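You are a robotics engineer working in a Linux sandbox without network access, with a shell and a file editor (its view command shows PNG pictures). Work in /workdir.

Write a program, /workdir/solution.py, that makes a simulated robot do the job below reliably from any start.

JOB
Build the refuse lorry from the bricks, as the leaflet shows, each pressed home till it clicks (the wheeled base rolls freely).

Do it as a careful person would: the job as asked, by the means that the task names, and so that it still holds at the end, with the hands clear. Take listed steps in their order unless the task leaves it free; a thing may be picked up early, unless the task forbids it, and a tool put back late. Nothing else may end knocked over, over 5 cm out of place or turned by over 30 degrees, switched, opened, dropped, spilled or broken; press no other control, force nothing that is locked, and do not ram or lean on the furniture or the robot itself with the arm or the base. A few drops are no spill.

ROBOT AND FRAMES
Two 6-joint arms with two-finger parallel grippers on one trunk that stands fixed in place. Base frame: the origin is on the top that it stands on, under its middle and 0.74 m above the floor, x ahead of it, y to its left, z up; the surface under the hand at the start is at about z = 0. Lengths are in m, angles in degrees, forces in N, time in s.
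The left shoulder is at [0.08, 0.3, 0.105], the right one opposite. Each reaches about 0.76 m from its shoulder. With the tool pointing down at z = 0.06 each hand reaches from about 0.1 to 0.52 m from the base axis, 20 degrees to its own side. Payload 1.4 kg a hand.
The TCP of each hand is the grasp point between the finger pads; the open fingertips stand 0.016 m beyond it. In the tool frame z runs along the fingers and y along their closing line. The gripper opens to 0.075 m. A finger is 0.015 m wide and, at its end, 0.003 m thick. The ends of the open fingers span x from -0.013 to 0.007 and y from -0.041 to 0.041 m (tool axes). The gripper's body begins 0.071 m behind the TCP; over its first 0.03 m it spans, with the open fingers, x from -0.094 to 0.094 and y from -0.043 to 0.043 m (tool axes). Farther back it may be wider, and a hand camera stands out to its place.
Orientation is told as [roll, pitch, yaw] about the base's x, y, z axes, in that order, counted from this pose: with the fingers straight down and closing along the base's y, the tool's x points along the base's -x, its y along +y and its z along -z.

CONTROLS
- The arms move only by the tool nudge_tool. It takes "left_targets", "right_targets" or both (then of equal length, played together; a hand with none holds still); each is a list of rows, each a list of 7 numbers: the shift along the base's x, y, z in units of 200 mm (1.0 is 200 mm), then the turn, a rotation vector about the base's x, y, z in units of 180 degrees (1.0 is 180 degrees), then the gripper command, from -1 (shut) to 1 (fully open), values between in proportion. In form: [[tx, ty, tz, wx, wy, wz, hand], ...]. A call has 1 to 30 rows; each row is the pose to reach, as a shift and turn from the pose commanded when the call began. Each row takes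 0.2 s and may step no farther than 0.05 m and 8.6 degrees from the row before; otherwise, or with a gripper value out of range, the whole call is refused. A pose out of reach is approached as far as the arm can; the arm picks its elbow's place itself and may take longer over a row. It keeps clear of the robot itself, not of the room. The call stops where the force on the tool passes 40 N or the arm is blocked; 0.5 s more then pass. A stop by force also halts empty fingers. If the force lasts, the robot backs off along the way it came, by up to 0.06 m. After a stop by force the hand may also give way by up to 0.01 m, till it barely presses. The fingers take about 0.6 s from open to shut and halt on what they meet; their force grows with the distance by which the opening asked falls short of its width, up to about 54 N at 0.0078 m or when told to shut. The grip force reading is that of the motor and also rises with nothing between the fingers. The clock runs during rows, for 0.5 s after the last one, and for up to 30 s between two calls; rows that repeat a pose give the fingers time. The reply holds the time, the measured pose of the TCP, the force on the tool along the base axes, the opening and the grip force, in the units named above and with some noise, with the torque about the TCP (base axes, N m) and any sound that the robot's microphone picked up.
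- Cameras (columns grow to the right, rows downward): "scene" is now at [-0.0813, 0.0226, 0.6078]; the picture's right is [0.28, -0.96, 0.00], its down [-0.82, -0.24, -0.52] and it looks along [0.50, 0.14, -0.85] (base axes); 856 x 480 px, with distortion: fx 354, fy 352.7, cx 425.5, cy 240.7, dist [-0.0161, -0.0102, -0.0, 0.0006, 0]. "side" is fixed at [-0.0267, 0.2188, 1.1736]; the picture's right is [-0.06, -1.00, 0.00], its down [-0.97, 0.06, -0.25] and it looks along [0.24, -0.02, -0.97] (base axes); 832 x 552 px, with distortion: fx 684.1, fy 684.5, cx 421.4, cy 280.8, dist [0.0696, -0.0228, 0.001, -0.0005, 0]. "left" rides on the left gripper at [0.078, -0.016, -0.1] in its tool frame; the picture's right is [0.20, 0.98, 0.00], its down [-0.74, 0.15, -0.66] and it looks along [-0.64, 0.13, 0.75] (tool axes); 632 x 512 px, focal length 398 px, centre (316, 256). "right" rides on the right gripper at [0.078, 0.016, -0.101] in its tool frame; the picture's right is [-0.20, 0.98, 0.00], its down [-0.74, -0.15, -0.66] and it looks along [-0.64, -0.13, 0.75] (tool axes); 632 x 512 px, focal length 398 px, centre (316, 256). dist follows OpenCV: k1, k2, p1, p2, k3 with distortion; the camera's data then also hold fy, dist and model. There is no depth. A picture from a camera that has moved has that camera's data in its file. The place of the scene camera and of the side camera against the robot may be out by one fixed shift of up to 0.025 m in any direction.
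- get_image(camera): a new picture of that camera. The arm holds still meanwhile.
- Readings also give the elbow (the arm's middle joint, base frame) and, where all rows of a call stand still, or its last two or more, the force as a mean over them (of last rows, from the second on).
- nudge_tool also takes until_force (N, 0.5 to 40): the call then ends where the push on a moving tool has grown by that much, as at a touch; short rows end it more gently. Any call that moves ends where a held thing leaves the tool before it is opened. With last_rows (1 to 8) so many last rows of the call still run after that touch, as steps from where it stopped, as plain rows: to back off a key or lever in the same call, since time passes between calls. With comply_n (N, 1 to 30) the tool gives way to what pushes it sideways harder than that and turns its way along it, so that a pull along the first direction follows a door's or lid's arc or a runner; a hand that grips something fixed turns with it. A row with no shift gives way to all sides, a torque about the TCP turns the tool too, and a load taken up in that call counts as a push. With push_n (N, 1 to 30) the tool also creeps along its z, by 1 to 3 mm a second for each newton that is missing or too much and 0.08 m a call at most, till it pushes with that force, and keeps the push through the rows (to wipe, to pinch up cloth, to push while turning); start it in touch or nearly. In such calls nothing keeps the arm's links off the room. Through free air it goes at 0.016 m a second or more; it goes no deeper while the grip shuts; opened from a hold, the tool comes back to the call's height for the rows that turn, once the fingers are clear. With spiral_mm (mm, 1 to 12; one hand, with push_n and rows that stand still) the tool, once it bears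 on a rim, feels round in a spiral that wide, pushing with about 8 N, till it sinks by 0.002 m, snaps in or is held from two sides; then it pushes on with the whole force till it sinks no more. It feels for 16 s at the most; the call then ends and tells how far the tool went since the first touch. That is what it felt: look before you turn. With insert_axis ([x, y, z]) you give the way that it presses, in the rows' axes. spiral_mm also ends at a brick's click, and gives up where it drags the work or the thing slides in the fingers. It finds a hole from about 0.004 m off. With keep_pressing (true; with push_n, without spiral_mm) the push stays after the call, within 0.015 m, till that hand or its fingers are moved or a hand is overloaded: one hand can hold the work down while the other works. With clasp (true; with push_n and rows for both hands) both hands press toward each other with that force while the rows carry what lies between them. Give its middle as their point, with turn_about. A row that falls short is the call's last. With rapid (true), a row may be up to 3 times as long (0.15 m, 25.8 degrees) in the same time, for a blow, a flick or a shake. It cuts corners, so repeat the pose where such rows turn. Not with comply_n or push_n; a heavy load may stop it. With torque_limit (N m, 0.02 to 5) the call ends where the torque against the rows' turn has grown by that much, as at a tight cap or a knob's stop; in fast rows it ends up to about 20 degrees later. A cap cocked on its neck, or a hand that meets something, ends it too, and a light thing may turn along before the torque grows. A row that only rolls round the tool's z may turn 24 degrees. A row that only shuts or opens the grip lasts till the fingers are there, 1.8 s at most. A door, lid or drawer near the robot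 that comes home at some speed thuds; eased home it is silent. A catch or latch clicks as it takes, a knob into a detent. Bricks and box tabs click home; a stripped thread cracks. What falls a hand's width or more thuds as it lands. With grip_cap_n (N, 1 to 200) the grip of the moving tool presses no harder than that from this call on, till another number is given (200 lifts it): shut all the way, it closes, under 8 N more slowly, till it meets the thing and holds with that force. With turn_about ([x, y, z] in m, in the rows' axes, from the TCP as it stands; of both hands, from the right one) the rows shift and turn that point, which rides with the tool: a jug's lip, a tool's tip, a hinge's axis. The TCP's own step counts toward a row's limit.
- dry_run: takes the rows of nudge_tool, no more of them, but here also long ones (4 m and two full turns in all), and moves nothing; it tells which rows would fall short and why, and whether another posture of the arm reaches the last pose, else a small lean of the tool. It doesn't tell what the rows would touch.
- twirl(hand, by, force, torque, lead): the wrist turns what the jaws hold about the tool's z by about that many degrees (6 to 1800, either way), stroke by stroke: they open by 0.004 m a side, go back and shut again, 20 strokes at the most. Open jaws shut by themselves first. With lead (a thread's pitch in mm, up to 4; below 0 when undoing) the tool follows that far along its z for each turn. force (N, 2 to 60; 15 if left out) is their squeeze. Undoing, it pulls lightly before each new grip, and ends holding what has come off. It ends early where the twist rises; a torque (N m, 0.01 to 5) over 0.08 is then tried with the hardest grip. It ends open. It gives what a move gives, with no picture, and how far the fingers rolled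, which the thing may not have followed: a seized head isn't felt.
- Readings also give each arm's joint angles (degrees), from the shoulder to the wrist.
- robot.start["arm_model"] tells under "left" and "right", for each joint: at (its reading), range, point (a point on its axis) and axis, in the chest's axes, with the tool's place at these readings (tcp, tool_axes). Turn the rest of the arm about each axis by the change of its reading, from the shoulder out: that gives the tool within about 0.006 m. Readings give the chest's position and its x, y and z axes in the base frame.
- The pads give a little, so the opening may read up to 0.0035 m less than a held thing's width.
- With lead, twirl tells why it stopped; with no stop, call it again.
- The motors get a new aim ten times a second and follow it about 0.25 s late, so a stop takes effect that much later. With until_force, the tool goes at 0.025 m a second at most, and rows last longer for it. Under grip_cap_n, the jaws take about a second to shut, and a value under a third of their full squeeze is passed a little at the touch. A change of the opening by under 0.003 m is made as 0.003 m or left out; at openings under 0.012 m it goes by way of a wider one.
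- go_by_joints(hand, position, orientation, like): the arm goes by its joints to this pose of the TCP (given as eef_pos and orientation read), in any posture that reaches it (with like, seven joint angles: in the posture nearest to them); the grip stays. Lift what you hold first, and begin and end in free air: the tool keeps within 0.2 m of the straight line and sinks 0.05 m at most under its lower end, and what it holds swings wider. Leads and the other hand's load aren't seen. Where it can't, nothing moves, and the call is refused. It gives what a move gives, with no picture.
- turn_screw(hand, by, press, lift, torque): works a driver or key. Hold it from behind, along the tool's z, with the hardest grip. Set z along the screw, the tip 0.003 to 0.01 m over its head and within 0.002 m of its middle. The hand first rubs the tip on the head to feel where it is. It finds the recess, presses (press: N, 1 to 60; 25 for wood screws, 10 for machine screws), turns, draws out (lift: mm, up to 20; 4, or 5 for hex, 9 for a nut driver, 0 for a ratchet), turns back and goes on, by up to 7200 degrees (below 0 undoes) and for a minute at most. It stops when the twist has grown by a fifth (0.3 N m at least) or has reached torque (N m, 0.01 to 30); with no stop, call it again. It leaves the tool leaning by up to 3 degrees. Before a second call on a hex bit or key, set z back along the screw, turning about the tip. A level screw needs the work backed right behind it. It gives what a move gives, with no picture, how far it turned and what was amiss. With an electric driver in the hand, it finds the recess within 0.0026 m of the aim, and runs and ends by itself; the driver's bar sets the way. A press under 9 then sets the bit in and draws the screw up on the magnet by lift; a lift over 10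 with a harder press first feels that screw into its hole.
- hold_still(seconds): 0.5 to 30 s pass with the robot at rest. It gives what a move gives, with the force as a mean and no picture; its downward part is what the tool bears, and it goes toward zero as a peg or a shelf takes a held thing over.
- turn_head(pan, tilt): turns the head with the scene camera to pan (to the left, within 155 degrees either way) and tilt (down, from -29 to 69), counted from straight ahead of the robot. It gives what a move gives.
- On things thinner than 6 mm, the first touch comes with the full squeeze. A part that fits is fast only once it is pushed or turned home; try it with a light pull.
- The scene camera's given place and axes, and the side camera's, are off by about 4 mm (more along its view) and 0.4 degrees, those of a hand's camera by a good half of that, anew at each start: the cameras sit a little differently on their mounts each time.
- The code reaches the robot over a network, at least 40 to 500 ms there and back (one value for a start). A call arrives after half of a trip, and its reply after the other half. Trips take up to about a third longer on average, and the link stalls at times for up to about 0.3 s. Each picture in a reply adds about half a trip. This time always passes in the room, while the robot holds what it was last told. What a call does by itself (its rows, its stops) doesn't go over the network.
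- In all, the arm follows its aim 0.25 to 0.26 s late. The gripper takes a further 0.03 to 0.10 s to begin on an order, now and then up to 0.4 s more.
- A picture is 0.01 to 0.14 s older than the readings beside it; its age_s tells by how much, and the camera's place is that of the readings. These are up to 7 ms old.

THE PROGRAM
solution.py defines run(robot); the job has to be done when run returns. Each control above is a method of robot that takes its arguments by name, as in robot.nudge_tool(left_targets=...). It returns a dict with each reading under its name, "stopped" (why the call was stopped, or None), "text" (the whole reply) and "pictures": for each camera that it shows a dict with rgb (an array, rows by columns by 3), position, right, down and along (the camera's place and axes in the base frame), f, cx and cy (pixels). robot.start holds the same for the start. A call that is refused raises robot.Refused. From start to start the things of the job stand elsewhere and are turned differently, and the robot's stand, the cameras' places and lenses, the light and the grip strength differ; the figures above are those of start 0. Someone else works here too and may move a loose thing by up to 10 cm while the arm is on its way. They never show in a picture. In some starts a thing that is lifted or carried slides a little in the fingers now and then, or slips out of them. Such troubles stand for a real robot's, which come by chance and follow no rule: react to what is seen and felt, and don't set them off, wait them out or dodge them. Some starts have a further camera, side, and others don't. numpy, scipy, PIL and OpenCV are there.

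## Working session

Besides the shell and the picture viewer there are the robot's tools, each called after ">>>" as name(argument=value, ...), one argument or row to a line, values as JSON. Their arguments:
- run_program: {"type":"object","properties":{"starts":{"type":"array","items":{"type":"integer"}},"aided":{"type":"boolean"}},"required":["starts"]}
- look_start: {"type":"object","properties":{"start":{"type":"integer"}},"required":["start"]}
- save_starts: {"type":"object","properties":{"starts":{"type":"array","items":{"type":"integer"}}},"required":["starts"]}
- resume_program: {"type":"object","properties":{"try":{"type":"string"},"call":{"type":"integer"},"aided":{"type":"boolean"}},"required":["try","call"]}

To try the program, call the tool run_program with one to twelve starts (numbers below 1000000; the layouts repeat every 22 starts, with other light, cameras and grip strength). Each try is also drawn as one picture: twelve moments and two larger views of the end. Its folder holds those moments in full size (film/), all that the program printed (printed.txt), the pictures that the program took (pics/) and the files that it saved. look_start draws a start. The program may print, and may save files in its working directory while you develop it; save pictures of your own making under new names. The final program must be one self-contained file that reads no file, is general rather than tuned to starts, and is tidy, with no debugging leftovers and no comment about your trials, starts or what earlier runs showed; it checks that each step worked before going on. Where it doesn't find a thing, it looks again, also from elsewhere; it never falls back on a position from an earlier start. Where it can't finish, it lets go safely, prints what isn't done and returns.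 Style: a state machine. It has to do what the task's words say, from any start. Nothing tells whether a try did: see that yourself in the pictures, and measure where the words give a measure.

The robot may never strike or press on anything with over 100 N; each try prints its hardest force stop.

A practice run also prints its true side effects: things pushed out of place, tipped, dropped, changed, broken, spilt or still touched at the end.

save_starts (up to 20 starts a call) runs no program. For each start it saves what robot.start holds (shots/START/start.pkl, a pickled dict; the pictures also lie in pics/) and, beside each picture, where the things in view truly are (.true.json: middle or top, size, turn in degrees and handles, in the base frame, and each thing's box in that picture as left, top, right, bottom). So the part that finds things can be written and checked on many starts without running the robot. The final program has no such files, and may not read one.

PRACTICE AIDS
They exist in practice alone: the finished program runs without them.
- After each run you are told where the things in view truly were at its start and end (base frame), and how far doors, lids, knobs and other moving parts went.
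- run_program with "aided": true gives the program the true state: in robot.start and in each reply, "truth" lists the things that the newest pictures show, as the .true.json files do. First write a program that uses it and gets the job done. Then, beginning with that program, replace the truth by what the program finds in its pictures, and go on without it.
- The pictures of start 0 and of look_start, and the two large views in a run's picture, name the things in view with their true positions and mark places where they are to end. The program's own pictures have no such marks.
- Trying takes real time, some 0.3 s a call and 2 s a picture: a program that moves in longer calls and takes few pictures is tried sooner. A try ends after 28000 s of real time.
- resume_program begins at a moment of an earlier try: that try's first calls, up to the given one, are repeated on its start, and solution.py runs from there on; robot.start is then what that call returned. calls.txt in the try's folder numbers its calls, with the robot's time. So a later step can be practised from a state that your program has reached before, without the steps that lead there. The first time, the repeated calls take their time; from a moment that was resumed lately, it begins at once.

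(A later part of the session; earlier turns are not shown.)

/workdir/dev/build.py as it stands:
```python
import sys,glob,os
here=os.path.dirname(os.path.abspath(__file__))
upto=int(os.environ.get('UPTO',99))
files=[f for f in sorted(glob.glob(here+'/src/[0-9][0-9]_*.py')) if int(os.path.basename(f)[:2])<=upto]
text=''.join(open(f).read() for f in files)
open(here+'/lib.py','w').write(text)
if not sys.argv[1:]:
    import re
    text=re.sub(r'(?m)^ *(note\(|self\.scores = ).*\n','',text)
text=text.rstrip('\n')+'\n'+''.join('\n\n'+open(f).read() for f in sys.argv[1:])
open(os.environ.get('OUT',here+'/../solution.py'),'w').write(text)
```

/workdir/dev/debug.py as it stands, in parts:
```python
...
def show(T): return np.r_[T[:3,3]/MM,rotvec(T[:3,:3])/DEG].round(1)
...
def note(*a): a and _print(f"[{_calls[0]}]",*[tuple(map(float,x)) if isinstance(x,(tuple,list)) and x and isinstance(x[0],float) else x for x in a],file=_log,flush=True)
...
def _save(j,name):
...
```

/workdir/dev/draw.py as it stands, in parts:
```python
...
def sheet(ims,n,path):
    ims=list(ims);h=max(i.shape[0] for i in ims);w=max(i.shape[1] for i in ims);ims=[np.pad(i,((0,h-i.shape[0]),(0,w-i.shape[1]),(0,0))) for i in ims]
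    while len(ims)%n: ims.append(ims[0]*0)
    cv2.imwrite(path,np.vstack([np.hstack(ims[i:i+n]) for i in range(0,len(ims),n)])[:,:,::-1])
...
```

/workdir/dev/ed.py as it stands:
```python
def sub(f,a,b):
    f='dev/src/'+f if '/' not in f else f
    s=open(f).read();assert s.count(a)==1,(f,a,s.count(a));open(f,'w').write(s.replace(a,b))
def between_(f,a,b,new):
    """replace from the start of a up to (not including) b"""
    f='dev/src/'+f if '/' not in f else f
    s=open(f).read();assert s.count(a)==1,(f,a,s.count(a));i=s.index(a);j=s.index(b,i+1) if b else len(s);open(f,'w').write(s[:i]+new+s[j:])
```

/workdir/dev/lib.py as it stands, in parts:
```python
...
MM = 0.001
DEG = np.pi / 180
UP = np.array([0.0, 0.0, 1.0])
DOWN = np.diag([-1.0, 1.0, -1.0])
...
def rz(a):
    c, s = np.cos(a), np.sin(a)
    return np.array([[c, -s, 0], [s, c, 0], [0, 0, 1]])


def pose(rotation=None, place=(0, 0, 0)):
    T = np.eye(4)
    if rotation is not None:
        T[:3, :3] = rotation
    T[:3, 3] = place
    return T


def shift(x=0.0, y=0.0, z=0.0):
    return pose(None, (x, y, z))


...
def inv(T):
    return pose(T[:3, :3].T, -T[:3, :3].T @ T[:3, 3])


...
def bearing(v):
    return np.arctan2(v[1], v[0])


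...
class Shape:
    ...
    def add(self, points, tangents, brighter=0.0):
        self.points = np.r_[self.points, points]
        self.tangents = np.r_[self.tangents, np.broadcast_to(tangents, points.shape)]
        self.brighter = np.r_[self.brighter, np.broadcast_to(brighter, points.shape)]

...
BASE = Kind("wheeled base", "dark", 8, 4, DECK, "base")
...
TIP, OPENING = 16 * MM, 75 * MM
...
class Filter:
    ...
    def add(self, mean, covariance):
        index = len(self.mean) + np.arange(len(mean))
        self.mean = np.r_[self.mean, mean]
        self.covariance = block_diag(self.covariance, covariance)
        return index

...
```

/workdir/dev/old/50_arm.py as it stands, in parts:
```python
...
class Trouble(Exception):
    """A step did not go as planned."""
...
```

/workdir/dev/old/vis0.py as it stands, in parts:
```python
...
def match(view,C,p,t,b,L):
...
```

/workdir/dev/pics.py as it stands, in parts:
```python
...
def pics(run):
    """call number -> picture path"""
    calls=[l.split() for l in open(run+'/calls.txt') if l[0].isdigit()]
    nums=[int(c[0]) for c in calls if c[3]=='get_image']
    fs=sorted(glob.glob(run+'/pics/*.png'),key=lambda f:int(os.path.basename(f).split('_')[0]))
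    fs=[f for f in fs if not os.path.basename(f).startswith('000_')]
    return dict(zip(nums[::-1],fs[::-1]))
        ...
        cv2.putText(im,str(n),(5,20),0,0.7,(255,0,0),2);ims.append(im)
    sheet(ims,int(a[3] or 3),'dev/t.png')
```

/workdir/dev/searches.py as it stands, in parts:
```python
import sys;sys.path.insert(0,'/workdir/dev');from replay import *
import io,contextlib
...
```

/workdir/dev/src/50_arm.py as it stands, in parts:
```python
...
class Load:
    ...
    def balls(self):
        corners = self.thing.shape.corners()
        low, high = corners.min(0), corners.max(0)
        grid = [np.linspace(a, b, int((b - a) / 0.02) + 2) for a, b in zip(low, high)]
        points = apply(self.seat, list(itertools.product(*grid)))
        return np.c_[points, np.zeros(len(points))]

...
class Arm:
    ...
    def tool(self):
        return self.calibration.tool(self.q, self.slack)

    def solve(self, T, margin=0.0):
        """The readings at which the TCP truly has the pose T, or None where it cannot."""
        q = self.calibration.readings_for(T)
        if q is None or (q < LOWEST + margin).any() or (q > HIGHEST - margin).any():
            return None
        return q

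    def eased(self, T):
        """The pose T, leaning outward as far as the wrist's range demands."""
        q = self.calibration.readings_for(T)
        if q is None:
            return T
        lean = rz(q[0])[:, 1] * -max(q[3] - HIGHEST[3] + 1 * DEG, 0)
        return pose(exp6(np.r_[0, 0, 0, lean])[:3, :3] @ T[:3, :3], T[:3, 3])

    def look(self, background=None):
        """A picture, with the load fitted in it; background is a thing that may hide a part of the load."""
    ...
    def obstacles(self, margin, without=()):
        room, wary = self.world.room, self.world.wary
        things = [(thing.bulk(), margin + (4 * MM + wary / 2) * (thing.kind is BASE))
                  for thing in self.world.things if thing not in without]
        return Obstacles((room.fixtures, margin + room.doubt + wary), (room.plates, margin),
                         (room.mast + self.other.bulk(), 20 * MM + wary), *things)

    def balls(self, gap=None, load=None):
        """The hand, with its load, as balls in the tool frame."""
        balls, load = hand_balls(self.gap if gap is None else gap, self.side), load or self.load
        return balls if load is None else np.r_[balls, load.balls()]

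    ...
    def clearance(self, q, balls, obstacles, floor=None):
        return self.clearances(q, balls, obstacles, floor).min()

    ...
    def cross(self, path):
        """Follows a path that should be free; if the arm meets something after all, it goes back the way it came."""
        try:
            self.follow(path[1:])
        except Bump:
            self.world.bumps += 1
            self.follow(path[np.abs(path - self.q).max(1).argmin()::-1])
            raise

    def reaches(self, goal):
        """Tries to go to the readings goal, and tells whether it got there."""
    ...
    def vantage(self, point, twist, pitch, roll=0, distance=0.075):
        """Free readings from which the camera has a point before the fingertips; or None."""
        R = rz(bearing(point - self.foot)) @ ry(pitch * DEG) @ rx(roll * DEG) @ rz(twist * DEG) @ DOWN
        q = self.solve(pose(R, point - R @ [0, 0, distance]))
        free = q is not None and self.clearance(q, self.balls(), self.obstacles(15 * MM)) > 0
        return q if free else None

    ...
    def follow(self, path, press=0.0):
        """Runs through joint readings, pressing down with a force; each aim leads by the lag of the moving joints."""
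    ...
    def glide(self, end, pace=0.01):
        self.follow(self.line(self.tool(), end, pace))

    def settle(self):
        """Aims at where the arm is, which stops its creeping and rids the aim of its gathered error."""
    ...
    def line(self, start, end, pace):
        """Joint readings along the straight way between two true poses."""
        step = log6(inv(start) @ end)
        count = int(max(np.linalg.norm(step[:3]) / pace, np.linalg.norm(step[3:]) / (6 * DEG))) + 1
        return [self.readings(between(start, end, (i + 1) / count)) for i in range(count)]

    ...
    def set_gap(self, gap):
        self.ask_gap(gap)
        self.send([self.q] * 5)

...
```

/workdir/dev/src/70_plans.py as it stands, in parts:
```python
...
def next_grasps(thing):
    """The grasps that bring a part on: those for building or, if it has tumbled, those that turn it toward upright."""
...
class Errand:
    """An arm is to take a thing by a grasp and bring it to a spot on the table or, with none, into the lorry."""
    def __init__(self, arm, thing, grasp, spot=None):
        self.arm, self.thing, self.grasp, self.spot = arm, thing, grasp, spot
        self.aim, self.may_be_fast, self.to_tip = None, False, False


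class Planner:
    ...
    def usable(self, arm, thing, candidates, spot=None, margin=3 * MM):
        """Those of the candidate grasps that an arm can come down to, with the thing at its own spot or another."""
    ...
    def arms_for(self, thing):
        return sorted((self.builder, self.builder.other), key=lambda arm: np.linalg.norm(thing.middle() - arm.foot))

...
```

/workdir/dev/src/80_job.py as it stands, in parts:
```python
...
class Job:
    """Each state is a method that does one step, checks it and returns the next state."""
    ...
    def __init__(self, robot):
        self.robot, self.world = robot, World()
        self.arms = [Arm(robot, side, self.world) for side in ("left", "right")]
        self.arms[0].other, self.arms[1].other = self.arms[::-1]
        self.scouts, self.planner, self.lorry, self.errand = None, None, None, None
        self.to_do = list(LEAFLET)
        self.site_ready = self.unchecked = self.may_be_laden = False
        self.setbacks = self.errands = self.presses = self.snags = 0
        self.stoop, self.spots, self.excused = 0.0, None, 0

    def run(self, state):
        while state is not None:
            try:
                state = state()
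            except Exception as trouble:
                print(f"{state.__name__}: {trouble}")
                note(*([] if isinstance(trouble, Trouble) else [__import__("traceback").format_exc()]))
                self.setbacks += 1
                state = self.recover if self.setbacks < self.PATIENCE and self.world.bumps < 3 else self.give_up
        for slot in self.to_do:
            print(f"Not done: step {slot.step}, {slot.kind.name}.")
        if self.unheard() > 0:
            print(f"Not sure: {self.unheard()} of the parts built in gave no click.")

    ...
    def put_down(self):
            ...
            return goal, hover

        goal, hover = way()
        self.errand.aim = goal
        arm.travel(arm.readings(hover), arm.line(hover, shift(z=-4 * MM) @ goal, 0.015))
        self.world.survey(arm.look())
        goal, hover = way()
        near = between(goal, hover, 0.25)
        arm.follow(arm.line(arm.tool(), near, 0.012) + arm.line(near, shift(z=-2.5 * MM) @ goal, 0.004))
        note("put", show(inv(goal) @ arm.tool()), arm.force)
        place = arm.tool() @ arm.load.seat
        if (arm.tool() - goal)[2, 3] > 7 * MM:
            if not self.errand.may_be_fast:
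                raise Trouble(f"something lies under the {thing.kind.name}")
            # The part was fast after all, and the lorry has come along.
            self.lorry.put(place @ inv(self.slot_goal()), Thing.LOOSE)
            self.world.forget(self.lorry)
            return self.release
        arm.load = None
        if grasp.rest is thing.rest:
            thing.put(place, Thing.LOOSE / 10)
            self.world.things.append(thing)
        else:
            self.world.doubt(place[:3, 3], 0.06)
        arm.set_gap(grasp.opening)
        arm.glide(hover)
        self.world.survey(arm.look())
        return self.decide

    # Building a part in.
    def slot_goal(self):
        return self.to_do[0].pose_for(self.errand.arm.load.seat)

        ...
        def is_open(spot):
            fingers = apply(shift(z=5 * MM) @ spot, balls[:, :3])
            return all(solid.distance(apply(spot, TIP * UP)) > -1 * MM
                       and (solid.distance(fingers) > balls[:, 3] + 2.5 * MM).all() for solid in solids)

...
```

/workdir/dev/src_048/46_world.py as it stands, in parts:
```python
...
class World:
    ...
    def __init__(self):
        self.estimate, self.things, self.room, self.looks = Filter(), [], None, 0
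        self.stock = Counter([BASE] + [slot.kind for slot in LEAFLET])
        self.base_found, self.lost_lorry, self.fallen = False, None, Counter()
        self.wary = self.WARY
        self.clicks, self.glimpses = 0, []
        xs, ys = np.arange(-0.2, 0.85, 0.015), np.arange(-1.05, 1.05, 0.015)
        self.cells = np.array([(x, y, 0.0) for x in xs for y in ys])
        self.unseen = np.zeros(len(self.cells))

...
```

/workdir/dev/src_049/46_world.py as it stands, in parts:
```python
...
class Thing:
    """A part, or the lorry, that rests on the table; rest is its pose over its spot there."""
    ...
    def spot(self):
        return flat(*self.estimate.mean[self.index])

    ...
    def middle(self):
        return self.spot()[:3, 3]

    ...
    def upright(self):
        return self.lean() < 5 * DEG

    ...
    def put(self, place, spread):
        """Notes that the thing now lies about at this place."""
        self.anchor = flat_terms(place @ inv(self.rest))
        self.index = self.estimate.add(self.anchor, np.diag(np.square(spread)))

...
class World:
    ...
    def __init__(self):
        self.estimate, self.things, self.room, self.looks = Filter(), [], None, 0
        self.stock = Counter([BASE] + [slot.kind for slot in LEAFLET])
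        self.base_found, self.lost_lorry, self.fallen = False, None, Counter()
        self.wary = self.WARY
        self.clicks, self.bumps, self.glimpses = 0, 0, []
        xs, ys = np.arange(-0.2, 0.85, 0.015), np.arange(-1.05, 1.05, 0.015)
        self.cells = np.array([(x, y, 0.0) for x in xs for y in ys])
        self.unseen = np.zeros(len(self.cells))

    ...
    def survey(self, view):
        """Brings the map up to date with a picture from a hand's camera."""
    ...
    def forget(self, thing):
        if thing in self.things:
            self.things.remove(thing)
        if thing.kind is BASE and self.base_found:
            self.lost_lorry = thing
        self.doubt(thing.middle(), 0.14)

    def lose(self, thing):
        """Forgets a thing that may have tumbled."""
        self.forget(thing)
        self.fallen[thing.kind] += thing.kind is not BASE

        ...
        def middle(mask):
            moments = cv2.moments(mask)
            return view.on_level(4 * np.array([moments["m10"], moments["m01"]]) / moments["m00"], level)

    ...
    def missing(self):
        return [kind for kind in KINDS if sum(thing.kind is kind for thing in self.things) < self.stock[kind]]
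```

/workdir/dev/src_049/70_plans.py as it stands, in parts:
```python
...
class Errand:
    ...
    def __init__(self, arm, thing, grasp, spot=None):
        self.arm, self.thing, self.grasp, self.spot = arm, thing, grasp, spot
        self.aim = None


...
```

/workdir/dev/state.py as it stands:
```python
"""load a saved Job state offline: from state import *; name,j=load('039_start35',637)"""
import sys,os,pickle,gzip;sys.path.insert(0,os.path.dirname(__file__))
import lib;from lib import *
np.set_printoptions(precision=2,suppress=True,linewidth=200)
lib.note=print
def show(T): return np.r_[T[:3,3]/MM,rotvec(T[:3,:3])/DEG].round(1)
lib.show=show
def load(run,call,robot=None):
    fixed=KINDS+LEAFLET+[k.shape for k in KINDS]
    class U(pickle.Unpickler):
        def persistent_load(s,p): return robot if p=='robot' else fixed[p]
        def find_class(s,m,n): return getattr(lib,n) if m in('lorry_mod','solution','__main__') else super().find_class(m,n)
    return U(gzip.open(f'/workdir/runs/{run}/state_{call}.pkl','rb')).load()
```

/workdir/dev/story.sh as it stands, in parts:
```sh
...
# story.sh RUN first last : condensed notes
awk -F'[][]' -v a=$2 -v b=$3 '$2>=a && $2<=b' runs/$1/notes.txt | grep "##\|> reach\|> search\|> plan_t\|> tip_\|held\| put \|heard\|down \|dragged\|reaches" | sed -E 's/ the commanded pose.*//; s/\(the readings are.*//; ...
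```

```bash
cd /workdir; sed -n '/^class Fit/,$p' dev/src/30_vision.py | cut -c1-170
```

```text
class Fit:
    """A shape's pose in a camera's frame, what the picture tells of it, and how well the edges agree."""

    def __init__(self, seen, information=np.zeros((6, 6)), tension=np.zeros(6), score=0.0, count=0, share=0.0):
        self.seen, self.information, self.tension = seen, information, tension
        self.score, self.count, self.share = score, count, share

    def evidence(self):
        return self.count * (self.score - 0.5)

    def pull(self, expected):
        """The picture's own measure of the way from an expected pose, times the information."""
        return self.tension + self.information @ log6(inv(expected) @ self.seen)


def camera_pose(picture):
    u, _, v = np.linalg.svd(np.c_[picture["right"], picture["down"], picture["along"]])
    return pose(u @ v, picture["position"])


def grown(mask, pixels):
    return cv2.dilate(mask.astype(np.uint8), np.ones((2 * pixels + 1,) * 2)) > 0


class View:
    """One picture, free of distortion, with the means to tell its colours and fit shapes to its edges."""

    MARGIN = 100

    def __init__(self, picture):
        self.focal = picture["f"]
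        self.centre = np.array([picture["cx"], picture["cy"]]) - 0.5
        self.rgb = np.ascontiguousarray(picture["rgb"])
        self.height, self.width = self.rgb.shape[:2]
        if picture.get("dist") is not None:
            ideal = np.array([[self.focal, 0, self.centre[0]], [0, self.focal, self.centre[1]], [0, 0, 1]])
            real = ideal.copy()
            real[1, 1] = picture.get("fy", self.focal)
            self.rgb = cv2.undistort(self.rgb, real, np.array(picture["dist"], float), None, ideal)
        self.camera = camera_pose(picture)
        self.smooth = cv2.GaussianBlur(self.rgb.astype(np.float32), (0, 0), 0.7) + 25
        self.last_row = self.height - 4
        self.screens = []

    def project(self, points):
        return points[..., :2] / np.maximum(points[..., 2:], 1e-3) * self.focal + self.centre

    def rays(self, pixels):
        pixels = np.asarray(pixels, float)
        return np.concatenate([(pixels - self.centre) / self.focal, np.ones_like(pixels[..., :1])], -1)

    def on_level(self, pixels, z=0.0):
        rays = self.rays(pixels) @ self.camera[:3, :3].T
        return self.camera[:3, 3] + rays * (z - self.camera[2, 3]) / np.minimum(rays[..., 2:], -1e-3)

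    def sample(self, image, points, camera=None):
        """The image's values where it shows these points of the room; 0 for points out of view."""
        pixels = self.project(apply(inv(self.camera if camera is None else camera), points))
        inside = (pixels >= 0).all(-1) & (pixels < [self.width - 1, self.last_row]).all(-1)
        pixels = np.round(pixels * inside[..., None]).astype(int)
        return image[pixels[..., 1], pixels[..., 0]] * inside

    def outline(self, points):
        return cv2.convexHull(np.clip(self.project(points), -2000, 2000).round().astype(np.int32))

    def silhouette(self, points):
        """The mask of the hull of some points in the camera's frame."""
        mask = np.zeros((self.height, self.width), np.uint8)
        return cv2.fillConvexPoly(mask, self.outline(points), 1) > 0

    @cached_property
    def colours(self):
        """A mask for each colour, told by how it differs from the pale green of the table."""
        red, green, blue = cv2.split(np.log(cv2.GaussianBlur(self.smooth, (0, 0), 0.8) - 17))
        traits = [green - (red + blue) / 2, red - blue, red - green, (red + green + blue) / 3]
        samples = np.array([trait[::4, ::4].ravel() for trait in traits])
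        samples, usual = samples[:, (samples[0] > 0.04) & (samples[0] < 0.22) & (samples[3] > 4.2)], [0.1, 0, -0.1, 5]
        if samples.shape[1] > 200:
            # Under a green cast the walls are among the samples too; the table is the greener part.
            usual = np.median(samples[:, samples[0] > np.percentile(samples[0], 85) - 0.065], axis=1)
        tint, warmth, redness, light = (trait - np.float32(value) for trait, value in zip(traits, usual))
        warm, cold = warmth > 0.6, (warmth < -0.5) & (warmth < redness - 0.3)
        orange = warm & (redness - 0.1 > 0.24 * warmth)
        verdant = (tint > 0.25) & ~warm & ~cold
        plain = ((tint < -0.032) | (light < -1.1)) & ~grown(warm | cold | verdant, 2)
        return {"orange": orange, "yellow": warm & ~orange, "blue": cold, "green": verdant, "plain": plain,
                "black": plain & (light < -1.65),
                "table": (tint > -0.05) & (tint < 0.15) & (np.abs(warmth) < 0.3) & (light > -1.1)}

    def shade(self, mask):
        """Dark or pale. Glare can make a black part's top look white, but never its sides and hollows."""
        return "dark" if self.colours["black"][mask].mean() > 0.03 else "pale"

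    @cached_property
    def unscreened(self):
        """The mask of what the hand, and what it holds, leave open."""
        hidden = np.zeros((self.height, self.width), bool)
        hidden[self.last_row:] = True
        for solid in self.screens:
            hidden |= self.silhouette(solid.corners)
        return ~grown(hidden, 14)

    def visible(self, shape, seen, screens=()):
        """The samples of a shape that nothing screens, and how many face the camera in all."""
        eye = inv(seen)[:3, 3]
        index = np.arange(len(shape.points))
        for solid in shape.solids:
            index = index[~solid.hides(shape.points[index], eye, -0.15 * MM)]
        if shape.studs:
            index = index[~behind_studs(shape.points[index], np.array(shape.studs), eye)]
        facing = len(index)
        pixels = self.project(apply(seen, shape.points[index]))
        index = index[(pixels > 3).all(1) & (pixels < [self.width - 4, self.last_row]).all(1)]
        for solid in list(self.screens) + list(screens):
            index = index[~solid.hides(apply(seen, shape.points[index]), np.zeros(3), 1 * MM)]
        return index, facing

    def edges_near(self, shape, index, seen, reach):
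        """For each sample: its point, the edge's normal, the way to the nearest edge, and its strength."""
        points = apply(seen, shape.points[index])
        pixels = self.project(points)
        along = unit(self.project(points + shape.tangents[index] @ seen[:3, :3].T * 1e-4) - pixels)
        normals = np.c_[-along[:, 1], along[:, 0]]
        brighter = self.project(points + shape.brighter[index] @ seen[:3, :3].T * 1e-4) - pixels
        sign = np.sign((brighter * normals).sum(1))[:, None]
        steps = np.arange(-reach - 1, reach + 1.01, 0.5)
        grid = (pixels[:, None] + steps[None, :, None] * normals[:, None]).astype(np.float32)
        profile = cv2.remap(self.smooth, grid[..., 0], grid[..., 1], cv2.INTER_CUBIC, borderMode=cv2.BORDER_REPLICATE)
        profile /= profile.mean(1, keepdims=True)
        change, steps = profile[:, 2:] - profile[:, :-2], steps[1:-1]
        slope = np.where(sign != 0, np.maximum(change.sum(2) * sign / 3 ** 0.5, 0), np.linalg.norm(change, axis=2))
        peaks = (slope[:, 1:-1] >= slope[:, :-2]) & (slope[:, 1:-1] > slope[:, 2:])
        merit = peaks * np.sqrt(slope[:, 1:-1]) * np.exp(-(steps[1:-1] / reach) ** 2)
        best, row = merit.argmax(1) + 1, np.arange(len(index))
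        before, top, after = slope[row, best - 1], slope[row, best], slope[row, best + 1]
        strength = (merit.max(1) > 0) * top ** 2 / (top ** 2 + 0.05 ** 2)
        offset = steps[best] + 0.25 * (before - after) / np.minimum(before - 2 * top + after, -1e-6)
        return points, normals, np.where(strength > 0, offset, 0), strength

    def fit(self, shape, seen, expected, spread, screens=(), reaches=(5, 4, 3, 2, 2)):
        """Pulls a shape from a first pose on to the picture's edges, given an expected pose and its covariance."""
        weight = np.linalg.inv(spread)
        for turn, reach in enumerate(reaches):
            if turn in (0, len(reaches) - 2):
                index, facing = self.visible(shape, seen, screens)
                if len(index) < 25:
                    return Fit(seen)
            points, normals, offset, strength = self.edges_near(shape, index, seen, reach)
            pull = np.c_[normals, -(normals * points[:, :2]).sum(1) / points[:, 2]] * self.focal / points[:, 2:]
            pull = pull @ seen[:3, :3]
            J = np.c_[pull, np.cross(shape.points[index], pull)]
            step, home = np.zeros(6), log6(inv(seen) @ expected)
            for _ in range(3):
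                trust = 0.25 * strength / (1 + ((offset - J @ step) / (0.25 * reach)) ** 2)
                information = J.T @ (J * trust[:, None])
                step = np.linalg.solve(information + weight, J.T @ (trust * offset) + weight @ home)
            seen = seen @ exp6(step)
        score = np.mean(strength * np.exp(-((offset - J @ step) / 1.2) ** 2))
        return Fit(seen, information, weight @ (step - home), score, len(index), len(index) / facing)

    @cached_property
    def edge_maps(self):
        """Edge strength in eight directions, at half size and with a blank margin."""
        tone = np.log(self.smooth)
        gx, gy = cv2.Sobel(tone, -1, 1, 0) / 8, cv2.Sobel(tone, -1, 0, 1) / 8
        xx, xy, yy = (np.einsum("ijk,ijk->ij", a, b) for a, b in ((gx, gx), (gx, gy), (gy, gy)))
        scale = 1 / (xx + yy + 0.04 ** 2)
        cos, sin, total = (xx - yy) * scale, 2 * xy * scale, (xx + yy) * scale
        maps = []
        for a in np.arange(8, dtype=np.float32) * np.float32(np.pi / 4):
            strength = np.maximum(cos * np.cos(a) + sin * np.sin(a) - 0.3 * total, 0) / 0.7
            strength = cv2.dilate(strength, np.ones((3, 3)))
            maps.append(np.pad(cv2.resize(strength, None, fx=0.5, fy=0.5, interpolation=cv2.INTER_AREA), self.MARGIN))
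        return np.array(maps, np.float32)

    def slide(self, shape, seen, reach, screens=()):
        """Slides a shape across the picture, up to reach pixels, to where it covers most edges."""
        radius = int(min(reach, 180) / 2)
        index, _ = self.visible(shape, seen, screens)
        if len(index) < 25:
            return 0.0, seen
        index = index[np.linspace(0, len(index) - 1, min(300, len(index))).astype(int)]
        points = apply(seen, shape.points[index])
        pixels = self.project(points)
        along = self.project(points + shape.tangents[index] @ seen[:3, :3].T * 1e-4) - pixels
        bins = np.round(np.arctan2(along[:, 0], -along[:, 1]) / (np.pi / 8)).astype(int) % 8
        size = 2 * radius + 1
        votes = np.zeros((size, size), np.float32)
        for b, (u, v) in zip(bins, np.round((pixels - 0.5) / 2).astype(int) + self.MARGIN - radius):
            votes += self.edge_maps[b, v:v + size, u:u + size]
        v, u = np.unravel_index(votes.argmax(), votes.shape)
        middle = pixels.mean(0)
        old, new = unit(self.rays(middle)), unit(self.rays(middle + 2 * np.array([u - radius, v - radius])))
        return votes.max() / len(index), exp6(np.r_[0, 0, 0, np.cross(old, new)]) @ seen


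def behind_studs(points, tops, eye):
    """Which points the studs with these tops hide from the eye."""
    rays = eye - points
    rise = np.maximum(rays[:, 2:], 1e-6)
    low = np.maximum((tops[:, 2] - STUD - points[:, 2:]) / rise, 0)
    high = (tops[:, 2] - points[:, 2:]) / rise
    gap = tops[None, :, :2] - points[:, None, :2]
    nearest = (gap * rays[:, None, :2]).sum(2) / ((rays[:, :2] ** 2).sum(1, keepdims=True) + 1e-12)
    miss = gap - np.clip(nearest, low, np.maximum(high, low))[..., None] * rays[:, None, :2]
    return (((miss ** 2).sum(2) < STUD_OUTER ** 2) & (high * rise > 0.3 * MM)).any(1)
```

```bash
cd /workdir; python3 - <<'E'
import sys;sys.path.insert(0,'dev')
from ed import *
# bumps are counted where troubles are handled
sub('50_arm.py',"            self.world.bumps += 1\n","")
sub('46_world.py',"self.clicks, self.bumps, self.glimpses = 0, 0, []","self.clicks, self.glimpses = 0, []")
sub('80_job.py',"self.setbacks = self.errands = self.presses = self.snags = 0","self.setbacks = self.errands = self.presses = self.snags = self.bumps = 0")
sub('80_job.py',"""                self.setbacks += 1
                state = self.recover if self.setbacks < self.PATIENCE and self.world.bumps < 3 else self.give_up""",
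"""                self.setbacks, self.bumps = self.setbacks + 1, self.bumps + isinstance(trouble, Bump)
                state = self.recover if self.setbacks < self.PATIENCE and self.bumps < 5 else self.give_up""")
between_('80_job.py',"        arm.follow(arm.line(arm.tool(), near, 0.012) + arm.line(near, shift(z=-2.5 * MM) @ goal, 0.004))","        arm.set_gap(grasp.opening)\n        arm.glide(hover)",
'''        try:
            arm.follow(arm.line(arm.tool(), near, 0.012) + arm.line(near, shift(z=-2.5 * MM) @ goal, 0.004))
        except Bump:
            arm.settle()
        note("put", show(inv(goal) @ arm.tool()), arm.force)
        place, early = arm.tool() @ arm.load.seat, (arm.tool() - goal)[2, 3] > 7 * MM
        if early and self.errand.may_be_fast:
            # The part was fast after all, and the lorry has come along.
            self.lorry.put(place @ inv(self.slot_goal()), Thing.LOOSE)
            self.world.forget(self.lorry)
            return self.release
        if early and not self.errand.balked:
            self.errand.balked = True
            raise Trouble(f"something lies under the {thing.kind.name}")
        arm.load = None
        thing.put(place, Thing.LOOSE / 10)
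        if grasp.rest is thing.rest and not early:
            self.world.things.append(thing)
        else:
            self.world.lose(thing)
''')
sub('70_plans.py',"self.aim, self.may_be_fast, self.to_tip = None, False, False","self.aim = None\n        self.may_be_fast = self.balked = self.to_tip = False")
E
cat > dev/heap.py <<'E'

_used=set();_r=[None];_n=[0]
def decide(self):
    p=self.planner;p.site=self.lorry.spot();self.errand=None;_calls[1]=_calls[0]
    r=_r[0]=_r[0] or np.random.default_rng(int(abs(self.lorry.middle()[0])*1e6))
    if _n[0]>=7: raise _Cap
    T=[t for t in self.world.things if t.kind is not BASE and t.upright() and not any(np.linalg.norm(t.middle()[:2]-u)<.06 for u in _used)]
    for i in r.permutation(len(T)):
        for arm in p.arms_for(T[i]):
            g=next(p.usable(arm,T[i],next_grasps(T[i])),None)
            if g is not None:
                self.errand=Errand(arm,T[i],g);return self.reach
    raise _Cap
def bring(self):
    arm,r,w=self.errand.arm,_r[0],self.world;kind=arm.load.thing.kind
    T=[t for t in w.things if t.kind is not BASE and not any(np.linalg.norm(t.middle()[:2]-u)<.08 for u in _used) and .22<np.linalg.norm((t.middle()-arm.foot)[:2])<.42 and w.room.is_open(t.middle()[None],.07)[0]]
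    for i in r.permutation(len(T)):
        c=T[i].middle()+np.r_[r.uniform(-.025,.025,2),0]
        G=arm.eased(pose(rz(bearing(c-arm.foot)+r.uniform(-60,60)*DEG)@DOWN,c+UP*r.uniform(.085,.11)))
        q=arm.solve(G)
        if q is not None and arm.clearance(q,arm.balls(),arm.obstacles(15*MM))>0 and arm.reaches(q): break
    else: raise _Cap
    arm.set_gap(arm.gap+0.02);arm.load=None;w.fallen[kind]+=1;_used.add(tuple(c[:2]));_n[0]+=1;self.errand=None
    arm.set_gap(OPENING)
    note('HEAP',kind.name,'|',T[i].kind.name,'|',*c[:2].round(3));_save(self,'search')
    for angles in ((0,-10,0),(-60,-25,15),(60,-25,-15),(-95,-8,-15),(95,-8,15)):
        q=arm.vantage(c+UP*.02,*angles,distance=.1)
        if q is not None and arm.reaches(q): w.survey(arm.look());note('LOOK',[k.name for k in w.missing()])
    return self.decide
def search(self):
    return self.decide if self.planner else _search(self)
_search=Job.search;Job.decide,Job.bring,Job.search=decide,bring,search
E
python3 dev/build.py dev/debug.py dev/heap.py
```

```text
(no output)
```

>>> run_program(
  starts=[220,221,222,223,224,225],
  aided=true,
)

```text
start 220: the program ran to its end; ended at 404 s after 180 calls; force stops 0; side effects: none; picture: runs/052_start220/film.png
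truly, at the start (base frame, m): dark grey wheeled base middle [0.351, 0.19, 0.018], turned 114.0 degrees; green two-by-four brick middle [0.255, 0.603, 0.012], turned -91.0 degrees; green two-by-four brick middle [0.35, 0.018, 0.012], turned -77.0 degrees; black two-by-four building plate middle [0.113, -0.093, 0.005], turned 135.0 degrees; black two-by-four building plate middle [0.42, -0.242, 0.005], turned 108.0 degrees; orange two-by-four brick middle [0.206, 0.135, 0.012], turned 98.0 degrees; white two-by-four building plate middle [0.195, 0.364, 0.005], turned -78.0 degrees; white two-by-four building plate middle [0.387, 0.694, 0.005], turned 111.0 degrees; green two-by-four brick middle [0.462, 0.745, 0.012], turned 119.0 degrees; green two-by-four brick middle [0.476, 0.385, 0.012], turned 104.0 degrees; green two-by-four sloped brick middle [0.48, 0.112, 0.012], turned -131.0 degrees; green two-by-four brick middle [0.07, 0.169, 0.012], turned 23.0 degrees; orange one-by-four brick middle [0.496, 0.55, 0.012], turned 103.0 degrees; orange one-by-four brick middle [0.127, 0.642, 0.012], turned -109.0 degrees; white one-by-four window frame middle [0.322, 0.515, 0.021], turned -163.0 degrees; grey two-by-four building tile middle [0.493, 0.196, 0.003], turned 122.0 degrees
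truly, at the end (base frame, m): dark grey wheeled base middle [0.351, 0.19, 0.018], turned 114.0 degrees; green two-by-four brick middle [0.255, 0.603, 0.012], turned -91.0 degrees; green two-by-four brick middle [0.35, 0.018, 0.012], turned -77.0 degrees; black two-by-four building plate middle [0.113, -0.093, 0.005], turned 135.0 degrees; black two-by-four building plate middle [0.301, -0.165, 0.016], turned 112.0 degrees; orange two-by-four brick middle [0.482, 0.278, 0.016], turned -123.0 degrees; white two-by-four building plate middle [0.195, 0.364, 0.005], turned -78.0 degrees; white two-by-four building plate middle [0.387, 0.694, 0.005], turned 111.0 degrees; green two-by-four brick middle [0.462, 0.745, 0.012], turned 119.0 degrees; green two-by-four brick middle [0.476, 0.385, 0.012], turned 104.0 degrees; green two-by-four sloped brick middle [0.48, 0.112, 0.012], turned -131.0 degrees; green two-by-four brick middle [0.07, 0.169, 0.012], turned 23.0 degrees; orange one-by-four brick middle [0.496, 0.55, 0.012], turned 103.0 degrees; orange one-by-four brick middle [0.347, 0.624, 0.008], turned -85.0 degrees; white one-by-four window frame middle [0.322, 0.515, 0.021], turned -163.0 degrees; grey two-by-four building tile middle [0.493, 0.196, 0.003], turned 122.0 degrees
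CAP
placed 0 clicks 0 calls 180 cpu 20

start 221: the program ran to its end; ended at 368 s after 169 calls; force stops 0; side effects: lorry is still touched; picture: runs/052_start221/film.png
truly, at the start (base frame, m): dark grey wheeled base middle [0.312, 0.204, 0.018], turned -79.0 degrees; green two-by-four brick middle [0.472, 0.394, 0.012], turned 81.0 degrees; green two-by-four brick middle [0.368, -0.266, 0.012], turned -136.0 degrees; black two-by-four building plate middle [0.497, -0.07, 0.005], turned 36.0 degrees; black two-by-four building plate middle [0.334, -0.006, 0.005], turned 175.0 degrees; orange two-by-four brick middle [0.439, 0.04, 0.012], turned -11.0 degrees; white two-by-four building plate middle [0.66, 0.659, 0.005], turned 67.0 degrees; white two-by-four building plate middle [0.321, 0.693, 0.005], turned 170.0 degrees; green two-by-four brick middle [0.416, 0.67, 0.012], turned 62.0 degrees; green two-by-four brick middle [0.189, 0.637, 0.012], turned -4.0 degrees; green two-by-four sloped brick middle [0.223, -0.148, 0.012], turned 93.0 degrees; green two-by-four brick middle [0.131, -0.052, 0.012], turned -127.0 degrees; orange one-by-four brick middle [0.184, 0.358, 0.012], turned -43.0 degrees; orange one-by-four brick middle [0.58, 0.57, 0.012], turned -118.0 degrees; white one-by-four window frame middle [0.409, 0.34, 0.021], turned -120.0 degrees; grey two-by-four building tile middle [0.28, 0.382, 0.003], turned 155.0 degrees
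truly, at the end (base frame, m): dark grey wheeled base middle [0.312, 0.204, 0.018], turned -79.0 degrees; green two-by-four brick middle [0.472, 0.394, 0.012], turned 81.0 degrees; green two-by-four brick middle [0.368, -0.266, 0.012], turned -136.0 degrees; black two-by-four building plate middle [0.497, -0.07, 0.005], turned 36.0 degrees; black two-by-four building plate middle [0.334, -0.006, 0.005], turned 175.0 degrees; orange two-by-four brick middle [0.339, 0.001, 0.022], turned -148.0 degrees; white two-by-four building plate middle [0.66, 0.659, 0.005], turned 67.0 degrees; white two-by-four building plate middle [0.321, 0.693, 0.005], turned 170.0 degrees; green two-by-four brick middle [0.416, 0.67, 0.012], turned 62.0 degrees; green two-by-four brick middle [0.291, 0.564, 0.027], turned -43.0 degrees; green two-by-four sloped brick middle [0.223, -0.148, 0.012], turned 93.0 degrees; green two-by-four brick middle [0.131, -0.052, 0.012], turned -127.0 degrees; orange one-by-four brick middle [0.184, 0.358, 0.012], turned -43.0 degrees; orange one-by-four brick middle [0.58, 0.57, 0.012], turned -118.0 degrees; white one-by-four window frame middle [0.409, 0.34, 0.021], turned -120.0 degrees; grey two-by-four building tile middle [0.28, 0.382, 0.003], turned 155.0 degrees
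CAP
placed 0 clicks 0 calls 169 cpu 19

start 222: the program ran to its end; ended at 394 s after 157 calls; force stops 0; side effects: lorry is still touched; picture: runs/052_start222/film.png
truly, at the start (base frame, m): dark grey wheeled base middle [0.397, 0.287, 0.018], turned 26.0 degrees; green two-by-four brick middle [0.421, 0.443, 0.012], turned -129.0 degrees; green two-by-four brick middle [0.197, 0.075, 0.012], turned -141.0 degrees; black two-by-four building plate middle [0.313, -0.247, 0.005], turned -27.0 degrees; black two-by-four building plate middle [0.22, -0.031, 0.005], turned 110.0 degrees; orange two-by-four brick middle [0.448, 0.048, 0.012], turned -118.0 degrees; white two-by-four building plate middle [0.154, 0.594, 0.005], turned -69.0 degrees; white two-by-four building plate middle [0.288, 0.623, 0.005], turned 170.0 degrees; green two-by-four brick middle [0.427, 0.581, 0.012], turned 167.0 degrees; green two-by-four brick middle [0.129, 0.674, 0.012], turned 168.0 degrees; green two-by-four sloped brick middle [0.389, 0.163, 0.012], turned 105.0 degrees; green two-by-four brick middle [0.057, -0.093, 0.012], turned -72.0 degrees; orange one-by-four brick middle [0.298, 0.471, 0.012], turned -141.0 degrees; orange one-by-four brick middle [0.601, 0.555, 0.012], turned -51.0 degrees; white one-by-four window frame middle [0.422, 0.753, 0.021], turned -137.0 degrees; grey two-by-four building tile middle [0.449, 0.661, 0.003], turned -81.0 degrees
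truly, at the end (base frame, m): dark grey wheeled base middle [0.397, 0.287, 0.018], turned 26.0 degrees; green two-by-four brick middle [0.133, 0.648, 0.029], turned 128.0 degrees; green two-by-four brick middle [0.169, 0.599, 0.021], turned -4.0 degrees; black two-by-four building plate middle [0.312, -0.246, 0.064], turned -26.0 degrees; black two-by-four building plate middle [0.423, -0.193, 0.029], turned 55.0 degrees; orange two-by-four brick middle [0.448, 0.048, 0.012], turned -118.0 degrees; white two-by-four building plate middle [0.154, 0.593, 0.005], turned -69.0 degrees; white two-by-four building plate middle [0.294, 0.488, 0.021], turned -171.0 degrees; green two-by-four brick middle [0.427, 0.581, 0.012], turned 167.0 degrees; green two-by-four brick middle [0.129, 0.674, 0.012], turned 168.0 degrees; green two-by-four sloped brick middle [0.389, 0.163, 0.012], turned 105.0 degrees; green two-by-four brick middle [0.057, -0.093, 0.012], turned -72.0 degrees; orange one-by-four brick middle [0.298, 0.471, 0.012], turned -141.0 degrees; orange one-by-four brick middle [0.601, 0.555, 0.012], turned -51.0 degrees; white one-by-four window frame middle [0.422, 0.753, 0.021], turned -137.0 degrees; grey two-by-four building tile middle [0.449, 0.661, 0.003], turned -81.0 degrees
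CAP
placed 0 clicks 0 calls 157 cpu 20

start 223: the program ran to its end; ended at 556 s after 238 calls; force stops 0; side effects: none; picture: runs/052_start223/film.png
truly, at the start (base frame, m): dark grey wheeled base middle [0.338, 0.219, 0.018], turned 156.0 degrees; green two-by-four brick middle [0.278, 0.4, 0.012], turned 142.0 degrees; green two-by-four brick middle [0.321, -0.02, 0.012], turned -172.0 degrees; black two-by-four building plate middle [0.161, -0.142, 0.005], turned -177.0 degrees; black two-by-four building plate middle [0.398, 0.056, 0.005], turned 168.0 degrees; orange two-by-four brick middle [0.25, -0.117, 0.012], turned 105.0 degrees; white two-by-four building plate middle [0.254, 0.542, 0.005], turned -111.0 degrees; white two-by-four building plate middle [0.141, 0.41, 0.005], turned 4.0 degrees; green two-by-four brick middle [0.175, 0.667, 0.012], turned 179.0 degrees; green two-by-four brick middle [0.162, 0.245, 0.012], turned -62.0 degrees; green two-by-four sloped brick middle [0.181, 0.129, 0.012], turned -19.0 degrees; green two-by-four brick middle [0.1, 0.143, 0.012], turned 104.0 degrees; orange one-by-four brick middle [0.346, 0.492, 0.012], turned 178.0 degrees; orange one-by-four brick middle [0.152, 0.489, 0.012], turned -10.0 degrees; white one-by-four window frame middle [0.537, 0.47, 0.021], turned -94.0 degrees; grey two-by-four building tile middle [0.475, 0.597, 0.003], turned 45.0 degrees
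truly, at the end (base frame, m): dark grey wheeled base middle [0.338, 0.219, 0.018], turned 156.0 degrees; green two-by-four brick middle [0.278, 0.4, 0.012], turned 142.0 degrees; green two-by-four brick middle [0.321, -0.02, 0.012], turned -172.0 degrees; black two-by-four building plate middle [0.189, 0.041, 0.017], turned 163.0 degrees; black two-by-four building plate middle [0.286, 0.095, 0.016], turned -108.0 degrees; orange two-by-four brick middle [0.417, -0.176, 0.017], turned 50.0 degrees; white two-by-four building plate middle [0.254, 0.542, 0.005], turned -111.0 degrees; white two-by-four building plate middle [0.141, 0.41, 0.005], turned 4.0 degrees; green two-by-four brick middle [0.175, 0.667, 0.012], turned 179.0 degrees; green two-by-four brick middle [0.256, 0.535, 0.022], turned -16.0 degrees; green two-by-four sloped brick middle [0.168, 0.031, 0.012], turned -12.0 degrees; green two-by-four brick middle [0.1, 0.143, 0.012], turned 104.0 degrees; orange one-by-four brick middle [0.35, 0.318, 0.012], turned 133.0 degrees; orange one-by-four brick middle [0.312, 0.419, 0.008], turned -28.0 degrees; white one-by-four window frame middle [0.537, 0.47, 0.021], turned -94.0 degrees; grey two-by-four building tile middle [0.475, 0.597, 0.003], turned 45.0 degrees
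[56] reach: the green sloped brick is not where it was
[111] reach: the left arm has no free way
CAP
placed 0 clicks 0 calls 238 cpu 29

start 224: the program ran to its end; ended at 402 s after 170 calls; force stops 0; side effects: lorry is still touched; picture: runs/052_start224/film.png
truly, at the start (base frame, m): dark grey wheeled base middle [0.406, 0.267, 0.018], turned -41.0 degrees; green two-by-four brick middle [0.312, 0.398, 0.012], turned -14.0 degrees; green two-by-four brick middle [0.083, 0.035, 0.012], turned -75.0 degrees; black two-by-four building plate middle [0.389, -0.093, 0.005], turned 9.0 degrees; black two-by-four building plate middle [0.324, -0.205, 0.005], turned 116.0 degrees; orange two-by-four brick middle [0.429, 0.142, 0.012], turned 149.0 degrees; white two-by-four building plate middle [0.314, 0.619, 0.005], turned 136.0 degrees; white two-by-four building plate middle [0.228, 0.471, 0.005], turned 151.0 degrees; green two-by-four brick middle [0.593, 0.564, 0.012], turned -44.0 degrees; green two-by-four brick middle [0.455, 0.417, 0.012], turned 80.0 degrees; green two-by-four sloped brick middle [0.233, 0.278, 0.012], turned 112.0 degrees; green two-by-four brick middle [0.307, -0.016, 0.012], turned -139.0 degrees; orange one-by-four brick middle [0.317, 0.499, 0.012], turned -17.0 degrees; orange one-by-four brick middle [0.231, 0.738, 0.012], turned 112.0 degrees; white one-by-four window frame middle [0.388, 0.577, 0.021], turned 87.0 degrees; grey two-by-four building tile middle [0.317, 0.127, 0.003], turned 11.0 degrees
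truly, at the end (base frame, m): dark grey wheeled base middle [0.406, 0.267, 0.018], turned -41.0 degrees; green two-by-four brick middle [0.212, 0.449, 0.017], turned -36.0 degrees; green two-by-four brick middle [0.083, 0.035, 0.012], turned -75.0 degrees; black two-by-four building plate middle [0.389, -0.093, 0.005], turned 9.0 degrees; black two-by-four building plate middle [0.324, -0.205, 0.005], turned 116.0 degrees; orange two-by-four brick middle [0.303, 0.127, 0.018], turned -80.0 degrees; white two-by-four building plate middle [0.314, 0.619, 0.005], turned 136.0 degrees; white two-by-four building plate middle [0.228, 0.471, 0.005], turned 150.0 degrees; green two-by-four brick middle [0.593, 0.564, 0.012], turned -44.0 degrees; green two-by-four brick middle [0.318, 0.611, 0.022], turned -170.0 degrees; green two-by-four sloped brick middle [0.233, 0.278, 0.012], turned 112.0 degrees; green two-by-four brick middle [0.307, -0.016, 0.012], turned -139.0 degrees; orange one-by-four brick middle [0.272, -0.041, 0.027], turned -148.0 degrees; orange one-by-four brick middle [0.231, 0.738, 0.012], turned 112.0 degrees; white one-by-four window frame middle [0.388, 0.577, 0.021], turned 87.0 degrees; grey two-by-four building tile middle [0.317, 0.127, 0.003], turned 11.0 degrees
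CAP
placed 0 clicks 0 calls 170 cpu 26

start 225: the program ran to its end; ended at 342 s after 163 calls; force stops 0; side effects: lorry is still touched; picture: runs/052_start225/film.png
truly, at the start (base frame, m): dark grey wheeled base middle [0.412, 0.237, 0.018], turned 128.0 degrees; green two-by-four brick middle [0.375, 0.608, 0.012], turned 144.0 degrees; green two-by-four brick middle [0.461, 0.086, 0.012], turned -149.0 degrees; black two-by-four building plate middle [0.366, 0.081, 0.005], turned -17.0 degrees; black two-by-four building plate middle [0.28, -0.095, 0.005], turned -63.0 degrees; orange two-by-four brick middle [0.459, -0.067, 0.012], turned 56.0 degrees; white two-by-four building plate middle [0.161, 0.427, 0.005], turned -174.0 degrees; white two-by-four building plate middle [0.489, 0.366, 0.005], turned 102.0 degrees; green two-by-four brick middle [0.474, 0.511, 0.012], turned 151.0 degrees; green two-by-four brick middle [0.245, 0.395, 0.012], turned 83.0 degrees; green two-by-four sloped brick middle [0.163, -0.073, 0.012], turned -64.0 degrees; green two-by-four brick middle [0.278, 0.265, 0.012], turned 76.0 degrees; orange one-by-four brick middle [0.09, 0.493, 0.012], turned 42.0 degrees; orange one-by-four brick middle [0.24, 0.184, 0.012], turned 153.0 degrees; white one-by-four window frame middle [0.515, 0.649, 0.021], turned 76.0 degrees; grey two-by-four building tile middle [0.394, 0.773, 0.003], turned -86.0 degrees
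truly, at the end (base frame, m): dark grey wheeled base middle [0.412, 0.237, 0.018], turned 128.0 degrees; green two-by-four brick middle [0.375, 0.608, 0.012], turned 144.0 degrees; green two-by-four brick middle [0.461, 0.086, 0.012], turned -149.0 degrees; black two-by-four building plate middle [0.315, 0.572, 0.005], turned 13.0 degrees; black two-by-four building plate middle [0.28, -0.094, 0.063], turned -64.0 degrees; orange two-by-four brick middle [0.459, -0.067, 0.012], turned 56.0 degrees; white two-by-four building plate middle [0.161, 0.427, 0.005], turned -174.0 degrees; white two-by-four building plate middle [0.489, 0.366, 0.005], turned 102.0 degrees; green two-by-four brick middle [0.474, 0.511, 0.012], turned 151.0 degrees; green two-by-four brick middle [0.2, -0.024, 0.016], turned 7.0 degrees; green two-by-four sloped brick middle [0.163, -0.073, 0.012], turned -64.0 degrees; green two-by-four brick middle [0.296, 0.11, 0.016], turned 102.0 degrees; orange one-by-four brick middle [0.09, 0.493, 0.012], turned 42.0 degrees; orange one-by-four brick middle [0.33, 0.453, 0.012], turned -51.0 degrees; white one-by-four window frame middle [0.515, 0.649, 0.021], turned 76.0 degrees; grey two-by-four building tile middle [0.394, 0.773, 0.003], turned -86.0 degrees
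[52] reach: the yellow round brick is not where it was
CAP
placed 0 clicks 0 calls 163 cpu 19
```

```bash
cd /workdir; cat > dev/heaps.py <<'E'
import sys;sys.path.insert(0,'/workdir/dev')
from state import *
import pics as PP,re,glob
def cases(pat='052_*'):
    for run in sorted(glob.glob('/workdir/runs/'+pat)):
        cur=None
        for l in open(run+'/notes.txt'):
            m=re.match(r'\[(\d+)\] HEAP (.*) \| (.*) \| (\S+) (\S+)',l)
            if m:
                if cur: yield cur
                cur=dict(run=run.split('/')[-1],call=int(m[1]),kind=m[2],on=m[3],c=np.array([float(m[4]),float(m[5]),0]),looks=[],missing=[])
            m=re.match(r'\[(\d+)\] LOOK (.*)',l)
            if m: cur['looks'].append(int(m[1]));cur['missing']=eval(m[2])
        if cur: yield cur
if __name__=='__main__':
    ims=[]
    for i,c in enumerate(cases()):
        P=PP.pics('runs/'+c['run'])
        if not c['looks']: continue
        im=PP.load(P[c['looks'][min(1,len(c['looks'])-1)]])['rgb'][40:400,140:500]
        im=cv2.resize((255*(im/255.)**.8).astype(np.uint8),(210,210),interpolation=cv2.INTER_AREA)
        cv2.putText(im,f"{i} {c['kind'][:14]}",(2,14),0,.45,(255,0,0) if c['kind'] in c['missing'] else (0,0,255),1);ims.append(im)
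    PP.sheet(ims,6,'dev/t.png')
E
python3 dev/heaps.py
```

```text
(no output)
```

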